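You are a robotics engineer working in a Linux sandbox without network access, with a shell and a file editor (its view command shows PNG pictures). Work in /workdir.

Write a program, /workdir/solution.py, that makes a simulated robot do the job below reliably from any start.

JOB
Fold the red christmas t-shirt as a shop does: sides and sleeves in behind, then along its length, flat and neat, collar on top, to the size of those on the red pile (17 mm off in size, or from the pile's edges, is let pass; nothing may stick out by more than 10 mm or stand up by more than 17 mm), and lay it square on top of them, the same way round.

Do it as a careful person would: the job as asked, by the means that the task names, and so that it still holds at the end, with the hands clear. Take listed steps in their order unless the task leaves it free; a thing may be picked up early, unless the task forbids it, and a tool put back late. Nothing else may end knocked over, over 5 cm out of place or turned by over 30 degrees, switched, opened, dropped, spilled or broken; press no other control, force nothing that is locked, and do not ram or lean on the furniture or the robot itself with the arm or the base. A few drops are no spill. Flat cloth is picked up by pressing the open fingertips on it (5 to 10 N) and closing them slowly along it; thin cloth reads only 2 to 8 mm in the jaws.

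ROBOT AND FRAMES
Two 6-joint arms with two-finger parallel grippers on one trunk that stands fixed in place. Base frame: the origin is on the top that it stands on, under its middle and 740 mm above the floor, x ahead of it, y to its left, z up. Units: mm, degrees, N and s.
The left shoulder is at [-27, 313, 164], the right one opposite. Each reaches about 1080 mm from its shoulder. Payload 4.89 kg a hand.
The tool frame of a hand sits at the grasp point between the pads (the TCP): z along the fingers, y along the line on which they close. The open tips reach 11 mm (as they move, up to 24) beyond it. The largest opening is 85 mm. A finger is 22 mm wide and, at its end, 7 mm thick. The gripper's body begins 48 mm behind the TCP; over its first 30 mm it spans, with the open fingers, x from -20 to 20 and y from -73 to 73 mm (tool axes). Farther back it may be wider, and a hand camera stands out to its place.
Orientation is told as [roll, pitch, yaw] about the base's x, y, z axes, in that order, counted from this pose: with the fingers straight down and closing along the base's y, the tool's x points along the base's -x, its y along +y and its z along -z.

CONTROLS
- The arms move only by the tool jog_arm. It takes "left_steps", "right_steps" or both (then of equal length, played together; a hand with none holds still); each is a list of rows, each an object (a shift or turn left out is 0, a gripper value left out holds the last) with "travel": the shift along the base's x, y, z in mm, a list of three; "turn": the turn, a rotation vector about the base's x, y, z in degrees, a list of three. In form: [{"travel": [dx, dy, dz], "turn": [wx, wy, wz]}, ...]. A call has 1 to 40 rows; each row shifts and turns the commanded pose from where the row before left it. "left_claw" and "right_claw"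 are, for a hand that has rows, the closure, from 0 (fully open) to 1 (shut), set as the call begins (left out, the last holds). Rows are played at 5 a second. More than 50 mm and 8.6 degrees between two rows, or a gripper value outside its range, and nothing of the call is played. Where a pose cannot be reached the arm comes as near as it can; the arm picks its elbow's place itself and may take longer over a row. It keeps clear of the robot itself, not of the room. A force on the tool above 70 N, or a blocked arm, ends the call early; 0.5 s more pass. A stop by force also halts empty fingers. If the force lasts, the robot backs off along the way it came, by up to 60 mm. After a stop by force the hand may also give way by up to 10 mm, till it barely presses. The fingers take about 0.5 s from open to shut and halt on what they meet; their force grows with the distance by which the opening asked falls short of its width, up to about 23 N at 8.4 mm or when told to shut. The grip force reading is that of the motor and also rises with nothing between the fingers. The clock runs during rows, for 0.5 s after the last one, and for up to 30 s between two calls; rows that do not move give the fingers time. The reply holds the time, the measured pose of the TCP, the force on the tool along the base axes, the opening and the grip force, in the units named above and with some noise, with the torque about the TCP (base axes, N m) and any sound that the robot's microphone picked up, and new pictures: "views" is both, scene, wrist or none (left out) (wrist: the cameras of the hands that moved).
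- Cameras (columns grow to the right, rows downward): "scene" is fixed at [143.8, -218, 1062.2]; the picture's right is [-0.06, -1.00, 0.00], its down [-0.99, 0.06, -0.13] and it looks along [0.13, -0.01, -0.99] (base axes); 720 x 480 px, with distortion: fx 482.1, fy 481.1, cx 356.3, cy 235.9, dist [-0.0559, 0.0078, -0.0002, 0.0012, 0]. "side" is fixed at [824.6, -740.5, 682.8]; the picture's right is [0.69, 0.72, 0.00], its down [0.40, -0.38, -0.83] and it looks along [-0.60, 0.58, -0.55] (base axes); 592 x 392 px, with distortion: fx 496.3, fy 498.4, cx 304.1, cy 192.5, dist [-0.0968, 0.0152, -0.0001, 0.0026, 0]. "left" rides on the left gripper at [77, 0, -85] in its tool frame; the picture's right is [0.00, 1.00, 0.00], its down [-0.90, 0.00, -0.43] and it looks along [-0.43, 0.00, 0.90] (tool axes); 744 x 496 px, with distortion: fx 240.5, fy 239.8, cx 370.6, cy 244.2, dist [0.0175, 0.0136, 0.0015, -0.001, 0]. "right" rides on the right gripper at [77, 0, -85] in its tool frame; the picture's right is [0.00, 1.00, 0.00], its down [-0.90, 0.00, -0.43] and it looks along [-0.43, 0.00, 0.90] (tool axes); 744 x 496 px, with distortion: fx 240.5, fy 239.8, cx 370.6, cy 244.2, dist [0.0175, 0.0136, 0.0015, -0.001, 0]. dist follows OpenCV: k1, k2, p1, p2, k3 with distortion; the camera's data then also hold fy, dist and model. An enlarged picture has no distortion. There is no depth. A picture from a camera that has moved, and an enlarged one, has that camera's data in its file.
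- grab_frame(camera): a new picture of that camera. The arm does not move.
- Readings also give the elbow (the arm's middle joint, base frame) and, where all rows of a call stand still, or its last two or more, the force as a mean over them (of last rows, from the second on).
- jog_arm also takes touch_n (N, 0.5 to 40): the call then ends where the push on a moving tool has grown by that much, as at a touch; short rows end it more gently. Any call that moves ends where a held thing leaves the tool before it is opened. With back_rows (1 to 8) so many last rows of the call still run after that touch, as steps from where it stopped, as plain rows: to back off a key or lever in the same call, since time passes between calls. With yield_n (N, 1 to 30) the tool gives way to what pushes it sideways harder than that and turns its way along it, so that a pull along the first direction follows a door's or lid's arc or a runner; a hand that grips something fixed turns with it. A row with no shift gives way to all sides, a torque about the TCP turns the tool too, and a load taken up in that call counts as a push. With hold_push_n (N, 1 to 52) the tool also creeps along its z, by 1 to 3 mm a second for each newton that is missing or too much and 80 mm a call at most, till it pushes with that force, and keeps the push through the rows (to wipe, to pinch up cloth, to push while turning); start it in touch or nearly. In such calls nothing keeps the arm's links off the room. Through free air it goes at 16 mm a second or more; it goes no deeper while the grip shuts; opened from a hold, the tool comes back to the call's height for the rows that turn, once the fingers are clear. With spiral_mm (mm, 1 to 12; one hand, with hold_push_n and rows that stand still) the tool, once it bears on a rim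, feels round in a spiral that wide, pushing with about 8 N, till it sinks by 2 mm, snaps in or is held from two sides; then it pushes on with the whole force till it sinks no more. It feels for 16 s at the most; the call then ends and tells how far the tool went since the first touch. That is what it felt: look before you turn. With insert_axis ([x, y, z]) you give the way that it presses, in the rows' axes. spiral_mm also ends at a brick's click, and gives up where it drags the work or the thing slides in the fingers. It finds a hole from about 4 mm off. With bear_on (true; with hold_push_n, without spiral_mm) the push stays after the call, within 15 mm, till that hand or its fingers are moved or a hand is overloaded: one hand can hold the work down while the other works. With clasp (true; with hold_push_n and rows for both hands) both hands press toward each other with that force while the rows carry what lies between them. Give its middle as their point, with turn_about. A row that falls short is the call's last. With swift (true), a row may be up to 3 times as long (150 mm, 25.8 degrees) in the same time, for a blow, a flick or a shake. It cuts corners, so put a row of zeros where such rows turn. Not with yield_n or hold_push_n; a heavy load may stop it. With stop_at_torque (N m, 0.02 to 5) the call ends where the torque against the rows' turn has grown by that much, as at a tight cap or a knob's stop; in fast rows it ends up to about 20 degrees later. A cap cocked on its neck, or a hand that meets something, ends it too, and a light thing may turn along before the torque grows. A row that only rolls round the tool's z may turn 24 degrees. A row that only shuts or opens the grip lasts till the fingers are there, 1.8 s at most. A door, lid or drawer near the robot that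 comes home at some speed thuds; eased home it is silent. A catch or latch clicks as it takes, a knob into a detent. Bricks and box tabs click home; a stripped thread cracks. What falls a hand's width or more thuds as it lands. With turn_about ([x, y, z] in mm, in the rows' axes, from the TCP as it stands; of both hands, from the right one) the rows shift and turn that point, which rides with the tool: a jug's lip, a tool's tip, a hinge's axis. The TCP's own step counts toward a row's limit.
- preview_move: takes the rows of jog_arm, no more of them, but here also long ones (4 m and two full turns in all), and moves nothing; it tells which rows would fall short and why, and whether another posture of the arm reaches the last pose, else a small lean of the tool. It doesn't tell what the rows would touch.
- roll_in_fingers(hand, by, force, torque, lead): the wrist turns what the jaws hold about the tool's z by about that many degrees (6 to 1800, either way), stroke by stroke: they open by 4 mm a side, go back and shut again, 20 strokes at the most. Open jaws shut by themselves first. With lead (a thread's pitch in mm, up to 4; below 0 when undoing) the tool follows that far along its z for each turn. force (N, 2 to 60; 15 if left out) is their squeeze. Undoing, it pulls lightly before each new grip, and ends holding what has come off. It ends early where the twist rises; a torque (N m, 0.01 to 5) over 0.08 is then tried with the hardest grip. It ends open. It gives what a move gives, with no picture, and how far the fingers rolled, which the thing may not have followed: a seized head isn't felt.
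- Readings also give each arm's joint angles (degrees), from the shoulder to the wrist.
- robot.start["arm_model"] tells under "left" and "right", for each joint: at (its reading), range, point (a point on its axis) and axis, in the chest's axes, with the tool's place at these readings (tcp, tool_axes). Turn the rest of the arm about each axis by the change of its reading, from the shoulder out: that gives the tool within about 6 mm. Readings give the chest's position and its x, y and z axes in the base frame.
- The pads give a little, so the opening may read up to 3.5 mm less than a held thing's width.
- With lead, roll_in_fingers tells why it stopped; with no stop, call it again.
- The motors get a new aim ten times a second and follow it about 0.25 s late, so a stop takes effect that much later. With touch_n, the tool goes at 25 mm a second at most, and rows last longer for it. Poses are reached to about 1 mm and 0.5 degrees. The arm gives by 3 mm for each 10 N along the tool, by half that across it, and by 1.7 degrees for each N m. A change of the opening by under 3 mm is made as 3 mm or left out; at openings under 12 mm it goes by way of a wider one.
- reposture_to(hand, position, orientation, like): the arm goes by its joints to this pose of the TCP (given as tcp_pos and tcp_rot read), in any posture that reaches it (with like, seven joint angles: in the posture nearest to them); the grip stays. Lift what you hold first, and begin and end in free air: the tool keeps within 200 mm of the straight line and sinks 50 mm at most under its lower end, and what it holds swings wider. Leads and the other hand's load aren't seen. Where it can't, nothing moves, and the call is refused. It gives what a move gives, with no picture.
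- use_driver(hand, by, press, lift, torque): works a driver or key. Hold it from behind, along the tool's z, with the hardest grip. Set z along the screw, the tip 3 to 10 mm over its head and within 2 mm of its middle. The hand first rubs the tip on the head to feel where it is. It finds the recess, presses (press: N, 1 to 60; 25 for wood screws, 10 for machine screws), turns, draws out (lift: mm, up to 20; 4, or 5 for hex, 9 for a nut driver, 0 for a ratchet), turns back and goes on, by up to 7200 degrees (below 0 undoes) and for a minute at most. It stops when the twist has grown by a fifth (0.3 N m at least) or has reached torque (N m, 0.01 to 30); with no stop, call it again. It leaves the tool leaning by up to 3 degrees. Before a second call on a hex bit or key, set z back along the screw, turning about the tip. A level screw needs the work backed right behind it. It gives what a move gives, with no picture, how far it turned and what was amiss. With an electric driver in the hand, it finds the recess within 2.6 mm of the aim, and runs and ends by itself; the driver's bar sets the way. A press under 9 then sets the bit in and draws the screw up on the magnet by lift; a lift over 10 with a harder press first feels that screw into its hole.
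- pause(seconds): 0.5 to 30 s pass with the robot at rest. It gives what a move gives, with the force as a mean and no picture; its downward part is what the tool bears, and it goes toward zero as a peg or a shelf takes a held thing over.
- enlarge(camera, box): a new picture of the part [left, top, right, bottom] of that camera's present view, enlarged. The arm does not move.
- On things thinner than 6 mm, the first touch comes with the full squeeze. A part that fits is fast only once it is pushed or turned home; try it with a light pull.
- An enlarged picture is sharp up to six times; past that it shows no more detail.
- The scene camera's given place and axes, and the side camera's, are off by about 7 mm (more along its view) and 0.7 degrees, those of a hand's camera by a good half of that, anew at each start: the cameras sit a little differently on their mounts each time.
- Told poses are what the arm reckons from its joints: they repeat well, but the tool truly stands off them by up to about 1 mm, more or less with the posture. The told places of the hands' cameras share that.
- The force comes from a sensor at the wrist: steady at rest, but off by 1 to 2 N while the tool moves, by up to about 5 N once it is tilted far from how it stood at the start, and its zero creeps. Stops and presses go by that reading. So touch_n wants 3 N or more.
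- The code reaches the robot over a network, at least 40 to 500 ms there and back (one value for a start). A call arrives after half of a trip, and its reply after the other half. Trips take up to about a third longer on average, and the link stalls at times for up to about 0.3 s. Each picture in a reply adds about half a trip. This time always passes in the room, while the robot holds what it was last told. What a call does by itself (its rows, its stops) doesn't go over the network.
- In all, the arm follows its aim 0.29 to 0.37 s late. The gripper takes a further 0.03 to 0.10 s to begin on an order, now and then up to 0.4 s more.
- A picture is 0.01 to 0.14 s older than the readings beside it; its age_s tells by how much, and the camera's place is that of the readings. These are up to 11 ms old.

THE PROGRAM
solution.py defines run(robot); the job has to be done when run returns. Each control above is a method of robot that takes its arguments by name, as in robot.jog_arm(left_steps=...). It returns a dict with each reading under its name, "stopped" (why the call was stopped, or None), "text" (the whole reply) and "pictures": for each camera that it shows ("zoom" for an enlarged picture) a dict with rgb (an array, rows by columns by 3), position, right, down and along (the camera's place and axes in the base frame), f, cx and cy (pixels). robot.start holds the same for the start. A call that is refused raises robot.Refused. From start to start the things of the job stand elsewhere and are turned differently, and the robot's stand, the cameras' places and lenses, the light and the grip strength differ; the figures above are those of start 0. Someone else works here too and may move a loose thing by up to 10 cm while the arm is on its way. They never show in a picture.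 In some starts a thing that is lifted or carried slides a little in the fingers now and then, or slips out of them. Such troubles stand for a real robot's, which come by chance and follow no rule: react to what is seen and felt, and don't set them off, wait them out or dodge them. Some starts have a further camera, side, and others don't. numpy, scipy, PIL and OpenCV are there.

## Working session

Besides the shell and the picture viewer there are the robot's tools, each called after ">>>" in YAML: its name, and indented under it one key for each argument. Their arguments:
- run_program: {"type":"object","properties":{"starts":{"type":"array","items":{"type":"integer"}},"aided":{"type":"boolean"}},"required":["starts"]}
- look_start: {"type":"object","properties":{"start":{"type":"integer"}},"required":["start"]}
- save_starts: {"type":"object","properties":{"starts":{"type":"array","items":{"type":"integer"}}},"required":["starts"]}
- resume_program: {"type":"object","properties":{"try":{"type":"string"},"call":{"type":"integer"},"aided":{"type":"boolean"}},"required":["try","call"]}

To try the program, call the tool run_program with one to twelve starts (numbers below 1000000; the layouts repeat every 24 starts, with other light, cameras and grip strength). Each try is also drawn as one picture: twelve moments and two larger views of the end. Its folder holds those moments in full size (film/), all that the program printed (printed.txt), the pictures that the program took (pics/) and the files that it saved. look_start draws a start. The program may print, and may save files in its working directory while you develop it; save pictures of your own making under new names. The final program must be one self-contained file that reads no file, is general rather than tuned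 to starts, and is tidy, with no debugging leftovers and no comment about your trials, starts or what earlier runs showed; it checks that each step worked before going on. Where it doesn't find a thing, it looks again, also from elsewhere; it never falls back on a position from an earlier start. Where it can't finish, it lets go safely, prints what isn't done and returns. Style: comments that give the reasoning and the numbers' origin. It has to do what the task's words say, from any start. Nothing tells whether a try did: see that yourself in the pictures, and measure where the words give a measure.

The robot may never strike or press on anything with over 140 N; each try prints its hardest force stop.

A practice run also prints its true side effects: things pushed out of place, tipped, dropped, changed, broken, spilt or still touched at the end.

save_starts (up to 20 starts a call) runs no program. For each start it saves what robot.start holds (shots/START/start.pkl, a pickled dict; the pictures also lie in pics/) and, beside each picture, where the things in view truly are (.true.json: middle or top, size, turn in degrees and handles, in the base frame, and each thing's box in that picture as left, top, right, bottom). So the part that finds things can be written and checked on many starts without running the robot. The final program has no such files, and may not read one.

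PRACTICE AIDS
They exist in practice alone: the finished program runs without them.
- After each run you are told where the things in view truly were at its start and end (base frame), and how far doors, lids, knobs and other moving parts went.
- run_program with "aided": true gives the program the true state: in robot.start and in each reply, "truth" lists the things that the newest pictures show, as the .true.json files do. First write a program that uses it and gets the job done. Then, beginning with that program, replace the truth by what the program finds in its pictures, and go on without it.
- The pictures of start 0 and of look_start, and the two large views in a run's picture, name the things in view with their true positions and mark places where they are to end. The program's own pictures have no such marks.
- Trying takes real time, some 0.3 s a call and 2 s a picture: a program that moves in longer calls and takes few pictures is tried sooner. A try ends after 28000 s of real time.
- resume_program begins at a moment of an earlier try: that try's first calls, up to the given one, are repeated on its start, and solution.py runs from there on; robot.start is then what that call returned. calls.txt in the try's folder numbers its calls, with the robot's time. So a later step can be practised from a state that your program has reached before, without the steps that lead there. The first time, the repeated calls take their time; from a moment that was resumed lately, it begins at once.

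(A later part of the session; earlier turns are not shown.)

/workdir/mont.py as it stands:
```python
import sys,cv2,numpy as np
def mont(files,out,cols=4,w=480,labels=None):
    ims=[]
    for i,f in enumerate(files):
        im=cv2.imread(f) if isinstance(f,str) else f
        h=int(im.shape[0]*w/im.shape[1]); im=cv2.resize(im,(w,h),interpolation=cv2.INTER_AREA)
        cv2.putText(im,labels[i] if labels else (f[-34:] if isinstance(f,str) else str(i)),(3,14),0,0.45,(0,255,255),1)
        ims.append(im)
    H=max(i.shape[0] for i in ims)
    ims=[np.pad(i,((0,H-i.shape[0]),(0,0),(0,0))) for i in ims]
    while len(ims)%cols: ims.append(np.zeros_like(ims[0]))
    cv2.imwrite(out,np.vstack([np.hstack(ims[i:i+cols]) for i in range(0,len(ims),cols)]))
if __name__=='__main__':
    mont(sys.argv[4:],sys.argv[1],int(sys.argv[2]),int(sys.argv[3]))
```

```bash
cd /workdir; cat src/f_spread.py
```

```text
# ---------------------------------------------------------------------------
# Spreading the shirt: flat, face down, its hem towards the pile's side
# ---------------------------------------------------------------------------

SIDES = np.array([[-1, 1], [1, 1]])


def both(places, z, yaws, lean=(0, 0), give=HOLDING):
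    """Waypoints for two hands."""
    return np.array([at(place, height, yaw, lean, give)
                     for place, height, yaw in zip(places, np.broadcast_to(z, 2), np.broadcast_to(yaws, 2))])


def spanning(middle, direction, span):
    """Two places `span` apart, the second in that direction (degrees) from the first."""
    return middle + np.outer((-0.5, 0.5), span * heading(direction))


def closing(direction):
    """The yaw at which the jaws close along a direction."""
    return angle(direction) + 90


class Spreader:
    """A heap is opened in steps. Held up by a tip, its lowest point is another
    corner; laid out between those two, it shows further corners; and laid out
    by the corners of its hem, it comes to lie flat."""

    def __init__(self, table):
        self.table, self.arms = table, table.arms
        self.layouts, self.tries = self.find_layouts(), 0
        self.forget()

    def forget(self):
        # For each end just let go: where it lies, and where it would lie if taut.
        # Between the ends and the robot the cloth is bunched up, till `flat_from`.
        self.ends, self.flat_from = [], -np.inf

    def spread(self, place):
        self.forget()
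        by_sleeves = False
        for _ in range(P["lays"]):
            if self.arms.reply["time_s"] > P["tmax"]: raise Done  # DEV
            sight = self.table.shirt(place)
            sight.fit((self.flat_from, self.table.end))
            ready = self.is_ready(sight)
            if ready and P["hvs"]: ready = False  # DEV
            if ready:
                return sight
            hem, sleeves = self.corners(sight, HEM_CORNER), self.corners(sight, SLEEVE_TIP)
            if self.ends and not all(sleeves) and (sight.outline[:, 0] > self.table.end - 8).sum() * SPACING > 150:
                # Only the hem is this wide, and it was laid too far out: once more by the same ends.
                sleeves = [sight.farthest(unit(end - sight.middle), end, 60) for end, _ in self.ends]
            tips = self.tips(sight)
            log("spread", sight.agreement(slice(None)), [c is not None for c in hem + sleeves], sight.print_shows())  # DEV
            self.forget()
            # What one lay by the sleeves did not open, a second one won't.
            by_sleeves = all(sleeves) and not all(hem) and not by_sleeves
            try:
                if all(hem):
                    place = self.lay_by_hem(sight, hem)
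                elif by_sleeves:
                    place = self.lay_by_sleeves(sleeves)
                else:
                    place = self.lay_by_tail(tips)
            except Trouble as why:
                print("Trying again:", why)
                log("TROUBLE", why, traceback.extract_tb(why.__traceback__)[1:][-4:])  # DEV
                place = self.table.resting_place()
                self.arms.set_down(place)
        raise Trouble("the shirt does not come to lie flat")

    def is_ready(self, sight):
        table, frame = self.table, sight.frame
        on_table = frame(*PATTERN.T)[:, 0] < table.end - 12
        trunk = on_table & ((PATTERN[:, 1] < 220) | (np.abs(PATTERN[:, 0]) < 105))
        log("ready?", sight.agreement(trunk), frame.origin, float(angle(frame.axis)), sight.print_shows())  # DEV
        off = length(frame.origin - self.layouts[1].origin)
        return (sight.agreement(trunk) > 0.75 and not sight.print_shows() and frame.axis[1] * table.side > 0.9
                and (off < 25 or off < 70 and can_fold(table, frame, 50)))

    def corners(self, sight, corner):
        """The tips at the pattern's two corners of a kind. A corner counts if
        it lies flat, or if it is one that a hand has just let go."""
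        tips, share = [], sight.agreement(slice(None))
        for local in SIDES * corner:
            place, tip = sight.frame(*local), sight.corner(local)
            if share < 0.22 or place[0] < self.flat_from:
                tip = None
            if tip is None and share > 0.55 and place[0] > self.table.end - 15:
                tip = place, unit(sight.middle - place)         # it hangs over the edge
            for end, taut in self.ends if tip is None and share >= 0.22 else ():
                if abs(taut[1] - place[1]) < 60 and -50 < taut[0] - place[0] < 180:
                    tip = sight.farthest(unit(end - sight.middle), end, 60)
            tips.append(tip)
        return tips

    def tips(self, sight):
        """Tips to hang the shirt from, the most promising first."""
        tips = [tip for tip in sight.tips() if tip[0][0] < self.table.end - 15]
        if self.flat_from > 0:
            # What hung lowest between the hands is a corner that neither held.
            apex = sight.farthest(np.array([1.0, 0]), sight.middle, 400)
            flat = [sight.corner(local) for local in SIDES * HEM_CORNER if sight.frame(*local)[0] > self.flat_from]
            return [tip for tip in flat + [apex] if tip and tip[0][0] < self.table.end - 15][:1] + tips

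        # From the collar both hem corners hang equally low and would be caught
        # together; of a heap's two ends, the blunter is less likely the collar.
        def bluntness(tip):
            return (filled(sight.outline) & (length(MAP - tip[0]) < 45)).sum()

        tips = sorted(tips[:2], key=bluntness, reverse=True) + tips[2:4]
        self.tries += 1     # after a try that led nowhere, another tip comes first
        return [tips[k] for k in np.roll(np.arange(len(tips)), 1 - self.tries)]

    def lay_by_tail(self, tips):
        """Hang the shirt from one tip, trail it over the table, and take its tail too."""
        table, arms = self.table, self.arms
        holder, outwards = int(table.side < 0), table.place(0, 1)
        x, out = min(380, table.end - 100, table.wall - 180), table.border + 120
        for tip, inward in tips:
            with contextlib.suppress(Trouble):
                choice = arms.choose([[at(tip + 12 * inward, z, closing(inward), give=give)]
                                      for z, give in ((0, PINCHING), (130, ALOFT))], 40, [(holder,)])
                log("tip", tip, inward)  # DEV
                arms.pinch(choice, -inward, 2)
                break
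        else:
            raise Trouble("no tip of the shirt is in reach")
        yaw = 90 if arms.poses[holder, 3] > 0 else -90
        # The shirt's longest diagonal is 525 mm. The tail is dragged a little,
        # so that corners which hang at different lengths come apart.
        arms.move({holder: [arms.here(holder, (0, 0, 130), ALOFT)] + [
            at(table.place(x, out + far), z, yaw, give=ALOFT)
            for far, z in ((0, 540), (20, 490), (120, 400), (250, 320), (380, 260))]})
        for bite in (P["tbite"], 13, 18):
            arms.check_hold()
            tail = table.sight(table.look(table.place(x - 30, out + 40), 280, 1 - holder))
            if tail: snap("tail", tail.view, 3, table.place(x, out + 100), 200)  # DEV
            # Nearer to the holding hand the cloth is in the air.
            tail = tail and tail.farthest(-outwards, table.place(x, out + 30), 200)
            if not tail:
                raise Trouble("the shirt's tail is not to be seen")
            tip, inward = tail
            log("tail", tip, inward)  # DEV
            with contextlib.suppress(Missed):
                arms.pinch(arms.choose([[at(tip + bite * inward, 0, closing(inward), give=PINCHING)]], P["tgap"], [(1 - holder,)]), -inward)
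                break
        else:
            raise Trouble("the shirt's tail can't be caught")
        span = length(arms.poses[0, :3] - arms.poses[1, :3]) - 15
        places = spanning(self.hanging_place(), -90, span)
        yaws = np.floor(arms.poses[:, 3] / 180) * 180 + 90
        arms.follow([[arms.here(h, (0, 0, 100 * (h != holder)), ALOFT) for h in (0, 1)],
                     both(places, 380, yaws, give=ALOFT)])
        # Only a diagonal is this long; the other sleeve then hangs 312 mm below it.
        span = arms.stretch(540)
        return self.lay_towards_robot(span, 312 if span > 480 else 270)

    def lay_by_sleeves(self, sleeves):
        tips, inward = (np.array(v) for v in zip(*sleeves))
        grasps = tips + 12 * inward
        grasps[:, 0] = np.minimum(grasps[:, 0], self.table.end - 22)
        middle, direction, span = grasps.mean(0), angle(grasps[1] - grasps[0]), length(grasps[1] - grasps[0]) - 30
        turn = (-direction) % 180 - 90
        yaws = closing(inward)
        last_yaws = np.floor((yaws + turn) / 180) * 180 + 90
        way = [both(grasps, 0, yaws, give=PINCHING), both(spanning(middle, direction, span), 150, yaws, give=ALOFT)]
        way += [both(spanning(middle + t * (self.hanging_place() - middle), direction + t * turn, span),
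                     380, yaws + t * (last_yaws - yaws), give=ALOFT) for t in (0.5, 1)]
        choice = self.arms.choose(way, 36, [(0, 1) if grasps[0, 1] > grasps[1, 1] else (1, 0)])
        self.arms.pinch(choice, -inward)
        self.arms.follow(choice.way[1:])
        return self.lay_towards_robot(self.arms.stretch(540), SLEEVE_TIP[1] + 8)

    def hanging_place(self):
        return self.table.place(min(400, self.table.wall - 130), self.table.border + 215)

    def lay_towards_robot(self, span, depth):
        """Draw the shirt, which hangs `depth` below the hands, over the table
        so that its lower edge lies flat."""
        table, arms = self.table, self.arms
        out, yaws, span = table.border + 215, arms.poses[:, 3], span - 12
        far, last_span = min(table.end - 35, table.wall - 110, 510), min(span - 50, 330)
        # The outer hand has to keep 205 mm from the base of its arm.
        beside = max(BASES[0, 1] - (out + last_span / 2), 0)
        near = max(BASES[0, 0] + np.sqrt(max(205 ** 2 - beside ** 2, 0)), 185) + 15
        # Trailing cloth sags so that each mm of height costs about 0.68 mm of
        # its length. The hands stop pulling where its edge has come to `far`.
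        last_z = np.clip((depth - (far - near)) / 0.68, 45, 260)
        way = [both(spanning(table.place(x, out), -90, apart), z, yaws, give=ALOFT)
               for x, z, apart in ((far + 30, 370, span), (far + 30, 310, span),
                                   ((far + near) / 2, (310 + last_z) / 2, span - 10),
                                   (near, last_z, min(span - 30, 380)), (near - 15, 22, last_span))]
        arms.follow(way)
        self.ends = list(zip(way[-1][:, :2], spanning(table.place(near - 15, out), -90, span + 40)))
        self.flat_from = near + 10
        log("laid", float(near), float(far), float(last_z))  # DEV
        arms.release(gap=25)
        return table.place((far + near) / 2 - 30, out)

    def find_layouts(self):
        """Where the shirt shall lie, its hem beside the pile: first with both
        hem corners on the table, then as much farther out as folding needs."""
        table = self.table
        out, layouts = max(table.border + 28, -110), []
        for x in np.arange(min(table.end - 178, table.wall - 280, 330), min(table.wall - 230, 390), 15):
            # The collar touches down far enough out to pass the nearest arm's shoulder.
            layouts.append(Frame(table.place(x, out), table.place(min(x + P["tilt"], 410, table.wall - 195) - x, 455)))
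            if can_fold(table, layouts[-1], 30):
                break
        log("layouts", layouts[0].origin, layouts[-1].origin, layouts[-1].axis)  # DEV
        return layouts[0], layouts[-1]

    def lay_by_hem(self, sight, hem):
        table, arms, frame = self.table, self.arms, sight.frame
        flat = sight.agreement(slice(None)) > 0.55
        hv = P["hvs"].pop(0) if flat and P["hvs"] else P["hv"]  # DEV
        bite, gap, splay, back, inset = ((10, 30, 0, 0, 13), (5, 24, 0, 0, 13), (12, 30, 45, 1, 0), (12, 30, 45, 0, 0), (8, 26, 25, 1, 7))[hv]
        log("hv", hv)  # DEV
        sides = np.array([-1, 1])
        inward = heading(angle(frame.axis) + sides * splay)
        held = (bite + gap / 2) * np.cos(np.radians(splay))
        grasps = np.array([tip for tip, _ in hem]) + bite * inward - np.outer(sides * inset, frame.right)
        grasps[:, 0] = np.minimum(grasps[:, 0], table.end - 20)
        middle, direction = grasps.mean(0), angle(grasps[1] - grasps[0])
        span = min(length(grasps[1] - grasps[0]), 2 * HEM_CORNER[0] - 26)
        goal, axis = self.layouts[int(flat)].origin, self.layouts[int(flat)].axis
        # The collar touches down 470 mm from the hem's place and is then drawn a little.
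        top, yaw = goal + 490 * axis, closing(frame.axis)
        lifted = middle + 100 * frame.axis

        def rising(turn):
            return [both(grasps, 0, yaw + sides * splay, give=PINCHING),
                    both(spanning(middle + 50 * frame.axis, direction, span - 20), 150, yaw, give=ALOFT)] + [
                both(spanning(lifted + t * (top - lifted), direction + share * turn, span - 20), z, yaw + share * turn, give=ALOFT)
                for t, share, z in ((0.1, 0.25, 400), (0.3, 0.6, 450), (0.65, 0.9, 450))]

        def laying(direction, span, yaws):
            # The hem's edge ends `held` beyond the fingertips.
            turned = sides * np.sign(heading(direction) @ -across(axis)) * splay * back
            return [both(spanning(goal + (held + far) * axis, direction, span), z, yaws + share * turned, -lean * P["lean"] * axis, give)
                    for far, z, lean, share, give in ((465, 440, 1, 0, ALOFT), (465, 395, 1, 0, ALOFT), (340, 340, 1, 0, ALOFT),
                                                      (170, 190, 0.8, 0.3, ALOFT), (50, 50, 0.5, 0.8, ALOFT), (0, 8, 0.3, 1, HOLDING))]

        # Drawn with its trunk trailing as it now lies, the shirt keeps its upper
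        # face up; after half a turn more it shows the other. If the face is not
        # known, the easier way is taken.
        keep = wrap(angle(axis) - angle(frame.axis))
        worth = 0 if not flat else 1000 if sight.print_shows() else -1000
        choices = []
        for turn, bonus in ((keep, -worth), (keep - 180, worth), (keep + 180, worth)):
            # The arm on the working side ends at the nearer corner, or the arms would cross.
            order = (0, 1) if (heading(direction + turn)[0] > 0) == (table.side > 0) else (1, 0)
            try:
                if abs(turn) < (215 if flat else 150):
                    choice = arms.choose(rising(turn) + laying(direction + turn, span, yaw + turn), gap, [order])
                    choices.append((choice.cost - bonus, turn, choice))
            except Trouble:
                continue
        if not choices:
            raise Trouble("the hem is out of reach")
        _, turn, choice = min(choices, key=lambda c: c[0])
        log("hem", float(keep), float(turn), worth, choice.hands, goal, axis)  # DEV

        def spanned(way, span):
            way = way.copy()
            way[..., :2] = way[..., :2].mean(1, keepdims=True) + unit(way[..., :2] - way[:, ::-1, :2]) * span / 2
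            return way

        arms.pinch(choice, -inward)
        arms.follow([*choice.way[1:5], *spanned(choice.way[5:6], span - 20)])
        span = arms.stretch(2 * HEM_CORNER[0]) - 8
        arms.follow(spanned(choice.way[6:], span), step=35)
        self.ends = [(place, place) for place in arms.poses[:, :2].copy()]
        # The leading finger's corner is 22 mm from the hand's middle, and must not touch the pile.
        places = arms.poses[arms.holding, :2]
        outward = -axis * np.cos(np.radians(splay * back)) + unit(places - places[::-1]) * np.sin(np.radians(splay * back))
        strokes = np.arange(0, held + 21, 5.0)
        free = table.pile.distance(places[:, None] + strokes[:, None] * outward[:, None]) > 32
        log("wipes", np.max(strokes * free.cumprod(1), axis=1))  # DEV
        arms.release(np.max(strokes * free.cumprod(1), axis=1)[:, None] * outward, 25)
        return goal + 210 * axis
```

```bash
cd /workdir; cat src/g_fold.py src/h_job.py; cat t2.py
```

```text
# ---------------------------------------------------------------------------
# Folding
# ---------------------------------------------------------------------------

def edge(sight, frame, side, low, high):
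    """How far from the frame's middle line the outline runs on one side (+1 or -1), between two w."""
    u, w = frame.local(sight.outline).T
    stations = np.arange(low, high + 1, 8.0)
    return np.array([np.max(side * u[np.abs(w - station) < 4], initial=0) for station in stations])


def ends(sight, frame, u):
    """The least and the greatest w of the outline, at one u."""
    local = frame.local(sight.outline)
    w = local[np.abs(local[:, 0] - u) < 6, 1]
    if len(w) < 2:
        raise Trouble("the shirt has an odd shape")
    return w.min(), w.max()


def pulled(frame, side, rows, pulls):
    """The frame after its middle line was drawn to one side by `pulls` at two rows."""
    first, second = frame(side * pulls, rows)
    axis = unit(second - first)
    return Frame(first - rows[0] * axis, axis)


SIDE_ROWS, SIDE_GAP = np.array([10.0, 362.0]), 30.0      # the hem's corner and the shoulder seam


def side_way(frame, side, u, rows, lines, pulls, sv):
    """The hands' way for a side fold, and the shirt's frame after it."""
    goal = pulled(frame, side, SIDE_ROWS, np.maximum(pulls, (P["g0"], (P["g1"], 0)[sv])))
    flap = u - (SIDE_GAP / 2, (SIDE_GAP / 2, 11)[sv]) - lines
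    back = np.array([P["back0"], (P["back1"], P["back2"])[sv]])
    yaw = np.array([closing(frame.right), closing((frame.right, frame.axis)[sv])])
    last_yaw = yaw + wrap(angle(goal.axis) - angle(frame.axis))
    held = rows - (0, sv * SIDE_GAP / 2)
    way = [both(frame(side * u, rows), 0, yaw, give=PINCHING), both(frame(side * (u + (4, 4 - 4 * sv)), held), 14, yaw)]
    way += [both(goal(side * (lines + out * flap + share * back + (0, 11 * sv)), held + (0, P["sspread"])),
                 z + up * np.minimum(0.8 * flap, P["sup"]), last_yaw)
            for out, share, z, up in ((1, 0, 14, 0), (0.5, 0, 10, 0.7), (-0.1, 0, 10, 1), (-0.7, 1, 12, 0.5), (-1, 1, P["sz"], 0))]
    return way, goal


def can_fold(table, frame, strain):
    """Whether the hands reach the near side of a shirt that lies there."""
    u = np.array([HEM_CORNER[0] - 10, P["hu"][P["sv"][0]]])
    way, _ = side_way(frame, -np.sign(frame.right[0]), u, SIDE_ROWS, table.pile.size[0] / 2, (0, 0), P["sv"][0])
    try:
        return table.arms.choose(way, SIDE_GAP).cost < strain
    except Trouble:
        return False


def persist(step, *args):
    """Repeat a step, each time with a deeper bite, while the fingers miss the cloth."""
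    for deeper in (0, 4, 8):
        try:
            return step(*args, deeper)
        except Missed as why:
            print("Trying again:", why)
            log("TROUBLE", why, traceback.extract_tb(why.__traceback__)[1:][-4:])  # DEV
    raise Trouble("the cloth can't be caught")


class Folder:
    """Folds the shirt that lies face down, and lays it on the pile."""

    def __init__(self, table):
        self.table, self.arms = table, table.arms
        self.sight = self.near = None

    def fold_sides(self, sight):
        """Gives the strip's frame."""
        table = self.table
        width = table.pile.size[0] + P["width"]
        self.sight, self.near = sight, -int(np.sign(sight.frame.right[0]))
        self.slide_out()
        rolling = P["roll"] * (self.overhang().max() > 20)
        self.look_again(persist(self.fold_side, self.near, width / 2 - rolling + P["first"], (0, 0)))
        self.slide_in()
        frame = self.sight.frame
        first = edge(self.sight, frame, self.near, 30, 390)
        first = np.polyval(np.polyfit(np.linspace(30, 390, len(first)), first, 1), SIDE_ROWS)
        if np.abs(first - width / 2).max() > 28:
            raise Trouble("the first fold lies too far from its line")
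        # Far enough from the arms' bases for the hands to reach the collar later.
        x = min(P["xc"], table.end - 105, table.wall - 255)
        pulls = x - frame(0, np.array([10.0, 295.0]))[:, 0]
        return persist(self.fold_side, -self.near, width - first + P["second"], pulls)

    def overhang(self):
        """How far the places to hold on the far side lie too far out."""
        far = self.sight.frame(-self.near * np.array([HEM_CORNER[0] + 12, 200]), SIDE_ROWS)
        return far[:, 0] - min(self.table.end - 8, self.table.wall - 55)

    def look_again(self, expected):
        """Find the shirt near where it is expected, by the trunk's far half."""
        self.sight = sight = self.table.shirt(expected(-self.near * 30, 215), 340, name="half")
        sight.fit((-np.inf, self.table.end), expected)
        if sight.agreement((PATTERN[:, 0] * self.near < 60) & (PATTERN[:, 1] < 220)) < 0.3:
            raise Trouble("the shirt has shifted")
        log("half", sight.frame.local(expected.origin), float(wrap(angle(sight.frame.axis) - angle(expected.axis))), edge(sight, sight.frame, self.near, 10, 400)[::4])  # DEV

    def slide_out(self):
        """Draw the flat shirt away from the robot, if its near side is out of reach."""
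        table, frame, rows = self.table, self.sight.frame, np.array([60.0, 350.0])
        for pull in (0, 20, 40, 60, 80):
            pulls = np.array([0.3, 1]) * pull
            if can_fold(table, pulled(frame, -self.near, rows, pulls), P["strain"] + 15 * (pull == 0)):
                break
        if pull:
            u = np.minimum(min(table.end - 20, table.wall - 70) - frame(0, rows)[:, 0] - pulls, 130)
            self.slide(-self.near, u, rows, pulls)

    def slide_in(self):
        """Draw the half-folded shirt towards the robot, if its far side is out of reach."""
        frame, rows, beyond = self.sight.frame, np.array([60.0, P["sliderow"]]), self.overhang()
        if beyond.max() > 8:
            # The collar's end may gain on the hem till the shirt lies square.
            pulls = np.maximum([max(beyond[0], beyond[1] - np.ptp(SIDE_ROWS) * max(frame.axis[0], 0)), beyond[1]], 10)
            u = np.array([edge(self.sight, frame, self.near, w, w)[0] for w in rows]) - 20
            self.slide(self.near, u, rows, np.interp(rows, SIDE_ROWS, pulls + P["slidemore"]))

    def slide(self, side, u, rows, pulls):
        """Press the shut fingers on two places and draw the shirt along."""
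        arms, frame = self.arms, self.sight.frame
        goal = pulled(frame, side, rows, pulls)
        yaw, turn = closing(frame.axis), wrap(angle(goal.axis) - angle(frame.axis))
        log("slide", side, pulls, u)  # DEV
        choice = arms.choose([both(frame(side * u, rows), 0, yaw, give=PINCHING),
                              both(goal(side * u, rows), 0, yaw + turn, give=PINCHING)], 0)
        arms.press(choice, 1)
        last = choice.way[-1].copy()
        last[:, 2] = arms.poses[:, 2] + [lowest(pose, 0) for pose in last] - [lowest(pose, 0) for pose in arms.poses]
        arms.move({h: [last[h]] for h in (0, 1)}, step=12)
        arms.shift({0: (0, 0, 50), 1: (0, 0, 50)})
        self.look_again(goal)

    def fold_side(self, side, lines, pulls, deeper):
        """Take the hem corner and the shoulder seam of one side, draw them out
        by `pulls` and turn them over, so that the fold's outside comes to
        u = lines. Gives the frame in which the shirt then lies."""
        if deeper:
            self.look_again(self.sight.frame)
        arms, sight, frame, sv = self.arms, self.sight, self.sight.frame, P["sv"][side != self.near]
        u = np.array([np.median(edge(sight, frame, side, w - 8, w + 8)) for w in SIDE_ROWS + (4, 0)]) - P["sbite"]
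        log("outline", u + P["sbite"])  # DEV
        u = np.array([u[0] - deeper, min(u[1], P["hu"][sv])])
        u -= np.maximum(frame(side * u, SIDE_ROWS)[:, 0] - (self.table.end - 20), 0)
        rows = np.array([SIDE_ROWS[0], (SIDE_ROWS[1], ends(sight, frame, side * u[1])[1] - 10)[sv] - deeper])
        way, goal = side_way(frame, side, u, rows, lines, pulls, sv)
        log("side", side, sv, np.array(lines), u, rows, np.array(pulls, float), goal.origin, float(angle(goal.axis)))  # DEV
        choice = arms.choose(way, SIDE_GAP)
        arms.pinch(choice, [side * frame.right, (side * frame.right, frame.axis)[sv]], 0, np.array([0, sv]))
        arms.follow(choice.way[1:], step=P["sstep"])
        if P["zoom"]: hand_zoom(arms, "held")  # DEV
        inward = -side * goal.right
        arms.release([P["swipe"] * inward, (P["swipe"] * inward, P["wipe2"][0] * inward + P["wipe2"][1] * goal.axis)[sv]], P["srel"])
        return goal

    def fold_length(self, frame, deeper):
        """Lay the hem on the shoulders. Gives the frame of the packet: at its
        fold, towards the collar."""
        table, arms, gap, bite = self.table, self.arms, P["lgap"], P["lbite"] + deeper
        sight = table.shirt(frame(0, 215), 300, 6.0, "strip")
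        snap_sight(sight)  # DEV
        side_zoom(arms, "strip", frame(0, 290), 150)  # DEV
        box = Box(sight.outline, frame.axis)
        frame = Frame(box(0, -box.size[1] / 2), box.axis)
        log("strip", box.size, edge(sight, frame, -1, 10, 400)[::4], edge(sight, frame, 1, 10, 400)[::4], ends(sight, frame, -78), ends(sight, frame, 78))  # DEV
        if P["stop"] == "strip": raise Done  # DEV
        if abs(box.size[0] - table.pile.size[0]) > P["loose"]:
            raise Trouble("the sides are not folded to the pile's width")
        columns = np.array([-1, 1]) * P["lcol"]
        hem = np.array([ends(sight, frame, u)[0] for u in columns])
        shoulders = np.mean([ends(sight, frame, u)[1] for u in (-78, 78)])
        held = hem + bite + gap / 2
        # Drawn towards the pile's side, the collar comes away from the arm's base.
        pull = np.clip(table.side * frame(0, shoulders)[1] - 280, gap / 2 + 8, 130)
        goal = Frame(frame(0, -pull), frame.axis)
        last = shoulders - (held - hem) + P["lover"]
        line, flap = (held + last) / 2, (last - held) / 2
        yaw = closing(frame.axis)
        low = table.top + 25 if pull > 40 else 25
        way = [both(frame(columns, hem + bite), 0, yaw, give=PINCHING), both(frame(columns, hem + bite + 4), low, yaw)]
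        way += [both(goal(columns + np.array([-1, 1]) * P["lspread"] / 2, line + out * flap), z, yaw)
                for out, z in ((-1 + 0.002 * low, low), (-0.4, 115), (0.3, 115), (0.8, 65), (1, P["lz"]))]
        choice = arms.choose(way, gap)
        arms.pinch(choice, -frame.axis, 2)
        arms.follow(choice.way[1:], step=30)
        arms.release(P["lwipe"] * frame.axis, P["lrel"])
        return Frame(goal(0, line.mean()), frame.axis)

    def lay_on_pile(self, frame, deeper):
        """Take the packet by its corners at the collar, through all its layers,
        so that it hangs closed; then lay it face up on the pile, fold first."""
        table, arms, pile, gap = self.table, self.arms, self.table.pile, P["pgap"] + 2 * deeper
        sight = table.shirt(frame(0, 115), 250, 14.0, "packet")
        snap_sight(sight)  # DEV
        side_zoom(arms, "packet", frame(0, 115), 150)  # DEV
        box = Box(sight.outline, frame.axis)
        frame = Frame(box(0, -box.size[1] / 2), box.axis)
        sides = np.array([-1, 1])
        columns = sides * (box.size[0] / 2 - P["pin"])
        spans = np.array([ends(sight, frame, u) for u in columns])
        log("packet", box.size, spans, edge(sight, frame, -1, 10, 200)[::4], edge(sight, frame, 1, 10, 200)[::4])  # DEV
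        if P["stop"] == "packet": raise Done  # DEV
        if np.abs(box.size - pile.size).max() > P["loose"]:
            raise Trouble("the packet is not of the pile's size")
        rows = spans[:, 1] + P["pout"] - gap / 2
        held = rows - gap / 2
        grasps = frame(columns, held)
        hang = held.mean()
        goal = Frame(pile(0, -box.size[1] / 2), pile.axis)
        turn, yaw = wrap(angle(-pile.axis) - angle(frame.axis)), closing(frame.axis)
        direction, span = angle(grasps[1] - grasps[0]), length(grasps[1] - grasps[0])
        over, high = frame(0, 60), table.top + hang + 50
        way = [both(frame(columns, rows), 0, yaw, P["pol"] * frame.axis, PINCHING)]
        way += [both(frame(columns, held - back), z, yaw, give=give)
                for back, z, give in ((10, 60, HOLDING), (70, 170, ALOFT), (hang - 60, high, ALOFT))]
        way += [both(spanning((over + goal(0, -20)) / 2, direction + turn / 2, span), high, yaw + turn / 2, give=ALOFT)]
        way += [both(goal(-columns - sides * P["pspread"] / 2, held - hang + w), table.top + z, yaw + turn, give=ALOFT if z > 80 else HOLDING)
                for w, z in ((-P["drag"], hang + 45), (-P["drag"], hang - 5), (0.25 * hang, 0.8 * hang),
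                             (0.7 * hang, 0.42 * hang), (hang + P["over"], P["endz"]))]
        arms.loaded = True
        choice = arms.choose(way, gap)
        arms.loaded = False
        arms.pinch(choice, frame.axis, 4, True)
        arms.loaded = True
        arms.follow(choice.way[1:4], step=35, rest=2)
        wrists(arms, "lift")  # DEV
        arms.follow(choice.way[4:6], step=35, rest=2)
        side_zoom(arms, "hang", (*goal(0, -20), 170), 200)  # DEV
        arms.follow(choice.way[6:], step=25)
        arms.loaded = False
        arms.release(P["pwipe"] * pile.axis, P["prel"])
# ---------------------------------------------------------------------------
# The job
# ---------------------------------------------------------------------------

def job(table, spreader, folder, place, stage="spread"):
    frame = Frame(place - 215 * table.place(0, 1), table.place(0, 1))  # DEV
    if stage == "spread":
        sight = spreader.spread(place)
        if P["stop"] == "flat": raise Done  # DEV
        frame = folder.fold_sides(sight)
    if stage in ("spread", "strip"):
        frame = persist(folder.fold_length, frame)
    else: frame = Frame(place - 115 * table.place(0, 1), table.place(0, 1))  # DEV
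    if P["stop"] != "packet": table.measure_pile()
    persist(folder.lay_on_pile, frame)
    view = table.look(table.pile.origin + (10, 0), 300)
    snap("final", view, table.top + 18, table.pile.origin, 160, [table.pile.corners(2)])  # DEV
    log("TRUTH", str(table.arms.robot.grab_frame(camera="scene").get("truth")))  # DEV
    side_zoom(table.arms, "final", (*table.pile.origin, 50), 150)  # DEV


def run(robot):
    arms = Arms(robot)
    table = Table(arms)
    save_table(table)  # DEV
    spreader, folder = Spreader(table), Folder(table)
    place = table.place(260, 110)
    for _ in range(P["attempts"]):
        try:
            job(table, spreader, folder, place)
            return
        except Trouble as why:
            print("Trouble:", why)
            log("TROUBLE", why, traceback.extract_tb(why.__traceback__)[1:][-4:])  # DEV
            place = table.resting_place()
            arms.set_down(place)
"""dry run: kinematic robot, painted scene, scripted cloth"""
import sys,os,json,numpy as np
from fake import Fake
k=int(sys.argv[1]); os.makedirs(f'/tmp/f_start{k}',exist_ok=True); src=open('solution.py').read(); os.chdir(f'/tmp/f_start{k}'); open('log.txt','w'); os.system('rm -f s*.png')
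exec(src); P['attempts']=1; exec(open('/workdir/dbg.py').read())
for a in sys.argv[2:]: P[a.split('=')[0]]=float(a.split('=')[1])
PILES={0:(128,219,116),1:(194,184,114),2:(264,175,86),4:(217,195,62),5:(209,-223,-64),6:(308,364,91),7:(218,152,65),8:(145,-207,-95),9:(134,-227,-90),11:(197,-207,-83),13:(176,-175,-72),14:(251,-272,-74),16:(267,-276,-99),18:(90,-170,-90),19:(297,217,88),20:(264,-224,-70),21:(282,212,102),23:(264,-119,-109)}
try: PILES.update({int(a):b for a,b in json.load(open('/workdir/piles.json')).items()})
except Exception: pass
FA=LAY in (0,1,2,3,4,6,7,12,19,21); END={4:408,13:553,9:606,10:606,15:602,17:605,18:606}.get(LAY,450 if FA else 657)
px,py,pa=PILES[LAY]; PF=Frame((px,py),heading(pa+90.))
R=Fake(LAY); R.start['pictures'].pop('side',None); t=json.load(open(f'/workdir/shots/{LAY}/pics/000_scene.true.json'))['things']; t=[q for q in t if 'christmas' in q['name']]
c=np.array(t[0]['centre'][:2]) if t else np.array([230,-130*np.sign(py)]); CL=[c+heading(np.arange(0,360,30.)+LAY*40)*np.array([130,80,90,95,85,80,120,80,90,95,85,80])[:,None]]
def grab(camera):
    if camera=='scene': return {}
    p=dict(R.start['pictures'][camera]); T=Rotation.from_euler('xyz',R.st[camera+'_tcp_rot'],degrees=True).as_matrix()*[-1,1,-1]
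    p.update(position=np.array(R.st[camera+'_tcp_pos'])+T@[77,0,-85],right=T@[0,1,0],down=T@unit([-.9,0,-.43]),along=T@unit([-.43,0,.9]))
    im=np.full((496,744,3),200,np.uint8); v=View(p)
    def poly(q,z,col):
        q=resampled(np.array(q,float)); cv2.fillPoly(im,[np.int32(np.stack(v.pixels(q,z),-1)*8)],col,cv2.LINE_AA,3)
    poly([(END,-500),(END+400,-500),(END+400,500),(END,500)],0,(150,160,190) if FA else (240,240,240))
    for q in CL: poly(q,3,(160,40,50))
    poly(PF(*(FOLDED/2*[[-1,-1],[1,-1],[1,1],[-1,1]]).T),42,(160,40,50)); ring=heading(np.arange(0,360,10.))
    poly(PF(0,-55)+67*ring,42,(220,215,200)); poly(PF(0,-55)+25*ring,42,(40,130,70)); p['rgb']=im
    return dict(R.st,pictures={camera:p})
R.grab_frame=grab
def hook(cls,name,before=None,after=None):
    f=getattr(cls,name)
    def g(s,*a,**k):
        if before: before(s,*a)
        r=f(s,*a,**k)
        if after: after(s,r,*a)
        return r
    setattr(cls,name,g)
def tail(s,choice,*a):
    if not s.holding and len(choice.hands)==1:
        sg=-np.sign(py); b=(sg*PF(*(FOLDED/2*[[-1,-1],[1,-1],[1,1],[-1,1]]).T)[:,1]).max(); x=min(380,END-(100 if FA else 188))
        CL[:]=[np.array([(x,sg*(b+165)),(x+40,sg*(b+230)),(x+40,sg*(b+380)),(x-40,sg*(b+380)),(x-40,sg*(b+230))])]
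hook(Arms,'pinch',tail)
def laid(s,r,*a):
    f=Frame((min(END-35,s.table.wall-110,460),r[1]),(-1,0)); CL[:]=[f(*np.array([(160,0),(162,240),(215,290),(-215,290),(-162,240),(-160,0)],float).T)]
hook(Spreader,'lay_towards_robot',after=laid)
S={}
def flat(s,r,*a):
    CL[:]=[min(s.layouts,key=lambda f:length(f(0,210)-r))(*PATTERN.T)]; S['lo'],S['hi']=-999,999
hook(Spreader,'lay_by_hem',after=flat)
def paint(f): CL[:]=[f(np.clip(PATTERN[:,0],S['lo'],S['hi']),PATTERN[:,1])]
def folded(s,r,side,line,*a): S['hi' if side>0 else 'lo']=side*np.mean(line); paint(r)
hook(Folder,'fold_side',after=folded); hook(Folder,'look_again',before=lambda s,f:paint(f))
def packet(s,r,*a): CL[:]=[r(np.clip(PATTERN[:,0],-93,93),np.maximum(PATTERN[:,1]-208,0))]
hook(Folder,'fold_length',after=packet)
run(R); L=[l.strip() for l in open('log.txt') if not l.startswith(' ')]
print(k,'t',R.st['time_s'],L[-1],[l[7:-2].replace(', ','').replace(' (','(') for l in L if l.startswith('choice')],*[l for l in L if l.startswith(('TROUBLE','layouts'))])
if any(l.startswith('EXC') for l in L): print(open('log.txt').read()[-900:])
```

```bash
cd /workdir; cat sheet.py; ls runs | tail -30; cat t15.py; cat t16.py; cat ed.py; cat dry.sh; cat fake.py
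```

```text
"""python3 sheet.py run out width cols start[:a-b]... -> one row of snaps per start"""
import sys,glob,cv2,numpy as np
from mont import mont
run,out,w,cols=sys.argv[1],sys.argv[2],int(sys.argv[3]),int(sys.argv[4]); pat=sys.argv[5].split(','); ims=[];L=[]
for k in sys.argv[6:]:
    fs=[f for f in sorted(glob.glob(f'runs/{run}_start{k}/s[0-9]*.png')) if any(p in f.split('/')[-1] for p in pat)]
    for f in fs:
        im=cv2.imread(f); h=max(im.shape[:2]); ims.append(np.pad(im,((0,h-im.shape[0]),(0,h-im.shape[1]),(0,0)))); L.append(f"{k} {f.split('/')[-1][1:-4]}")
mont(ims,out,cols,w,L)
014_start8
014_start9
015_start20
016_start20
017_start20
018_start20
019_start0
019_start1
019_start13
019_start14
019_start19
019_start2
019_start20
019_start23
019_start4
019_start7
019_start8
019_start9
020_start0
020_start1
020_start10
020_start12
020_start13
020_start15
020_start17
020_start19
020_start22
020_start3
020_start8
020_start9
"""lay on pile: feasibility per layout"""
import sys,os,numpy as np
os.makedirs('/tmp/f_start0',exist_ok=True); src=open('solution.py').read(); os.chdir('/tmp/f_start0'); exec(src)
PILES={0:(128,219,116),1:(194,184,114),2:(264,175,86),4:(217,195,62),5:(209,-223,-64),6:(308,364,91),7:(218,152,65),8:(145,-207,-95),9:(134,-227,-90),11:(197,-207,-83),13:(176,-175,-72),14:(251,-272,-74),16:(267,-276,-99),18:(90,-170,-90),19:(297,217,88),20:(264,-224,-70),21:(282,212,102),23:(264,-119,-109)}
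for k in map(int,sys.argv[1:]):
    px,py,pa=PILES[k]; pile=Frame((px,py),heading(pa+90.)); hang=180; out=[]
    for order in ((0,1),(1,0)):
      for lean in (0,):
       for flip in ((0,0),(0,1),(1,0),(1,1)):
        cols=np.array([-1,1])*78; yaw=wrap(closing(pile.axis)+180*np.array(flip))
        way=np.array([both(pile(cols,-112+w),42+z,yaw,(0,-np.sign(py)*lean*f),ALOFT if z>80 else HOLDING) for w,z,f in ((-10,hang+45,1),(-10,hang-5,1),(.25*hang,.8*hang,.8),(.7*hang,.42*hang,.4),(hang+12,12,0))])[:,order]
        poses,cost,room=make_room(way,[0,0],[(np.array([1.0,0,0]),600),(np.array([-1.0,0,0]),205.0)],True)
        out.append((round(cost),round(room),order,lean,poses))
    out.sort(key=lambda o:o[0]); print(k,[o[:4] for o in out[:3]],out[0][4][1].round().astype(int).tolist())
import sys,os,numpy as np
os.makedirs('/tmp/f_start0',exist_ok=True); src=open('solution.py').read(); os.chdir('/tmp/f_start0'); exec(src)
walls=[(np.array([1.0,0,0]),2000),(np.array([-1.0,0,0]),205.0)]
for rot in (0,-25,-45):
  print('rot',rot)
  for y in (-280,-320,-360,-400):
    row=[]
    for x in (190,210,230,250,270,290):
        best=None
        for flip in (0,180,-180):
            yaw=18+rot+90+flip
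            way=np.array([[at((140,40),0,108,give=PINCHING),at((x,y),0,yaw,give=(0,0,0,5,12,3))]])
            if arm_shape(1,way[:,1,:6],30)[1][:,2].min()<-70: continue
            p,c,r=make_room(way,[30,30],walls)
            if best is None or c<best[0]: best=c,r,p[0,1],yaw
        c,r,p,yaw=best; l=heading(p[3]+np.array([0,90]))@p[4:]
        row.append(f"{abs(l[0]):3.0f}/{abs(l[1]):2.0f} y{p[3]-yaw:+3.0f}")
    print(y,' | '.join(row))
def sub(f,a,b,n=1):
    f='src/'+f if not f.endswith('t2.py') else f
    s=open(f).read(); assert s.count(a)>=1,(f,a); open(f,'w').write(s.replace(a,b) if n==0 else s.replace(a,b,n))
def cut(f,a,b,new):
    f='src/'+f; s=open(f).read(); i=s.index(a); j=s.index(b,i) if b else len(s); open(f,'w').write(s[:i]+new+s[j:])
for k in "$@"; do echo $k; done | OMP_NUM_THREADS=1 xargs -P2 -I{} python3 t2.py {} 2>&1 | grep -E "^([0-9]+ t|EXC|Trou|  File|[A-Za-z]+Error)" | cut -c1-400
"""kinematic stand-in for the robot, to catch coding errors before a run"""
import numpy as np, pickle, copy
from scipy.spatial.transform import Rotation as Rot
class Fake:
    class Refused(Exception): pass
    def __init__(s,k):
        s.start=pickle.load(open(f'/workdir/shots/{k}/start.pkl','rb')); s.st={a:copy.deepcopy(b) for a,b in s.start.items() if a!='pictures'}; s.st['text']=''; s.st['stopped']=None
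    def jog_arm(s,**k):
        for h in ('left','right'):
            rows=k.get(h+'_steps')
            if rows is None: continue
            assert 1<=len(rows)<=40
            p=np.array(s.st[h+'_tcp_pos'],float); R=Rot.from_euler('xyz',s.st[h+'_tcp_rot'],degrees=True)
            for r in (rows[:max(1,len(rows)//3)] if 'touch_n' in k else rows):
                t=np.array(r.get('travel',[0,0,0])); w=np.array(r.get('turn',[0,0,0])); assert np.linalg.norm(t)<=50 and np.linalg.norm(w)<=8.6,(t,w)
                p=p+t; R=Rot.from_rotvec(w,degrees=True)*R
            s.st[h+'_tcp_pos']=p.tolist(); s.st[h+'_tcp_rot']=R.as_euler('xyz',degrees=True).tolist(); s.st[h+'_wrist_force']=[0,0,7 if p[2]<45 else 0]
            if h+'_claw' in k: assert 0<=k[h+'_claw']<=1; s.st[h+'_finger_gap']=max(3,round(85*(1-k[h+'_claw']),1))
        s.st['time_s']=round(s.st['time_s']+len(rows)*.2+.7,1)
        return dict(s.st)
    def grab_frame(s,camera): return dict(s.st,pictures=s.start['pictures'])
    def preview_move(s,**k):
        assert all(1<=len(v)<=40 for v in k.values()); return dict(text='every row is in reach')
    def enlarge(s,**k): raise Exception('no')
```

```bash
cd /workdir; python3 sheet.py 019 v/m.png 250 8 half,strip,packet,final $(ls -d runs/019_start* | sed 's/.*start//' | sort -n); ls -d runs/019_start*
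```

```text
runs/019_start0
runs/019_start1
runs/019_start13
runs/019_start14
runs/019_start19
runs/019_start2
runs/019_start20
runs/019_start23
runs/019_start4
runs/019_start7
runs/019_start8
runs/019_start9
```

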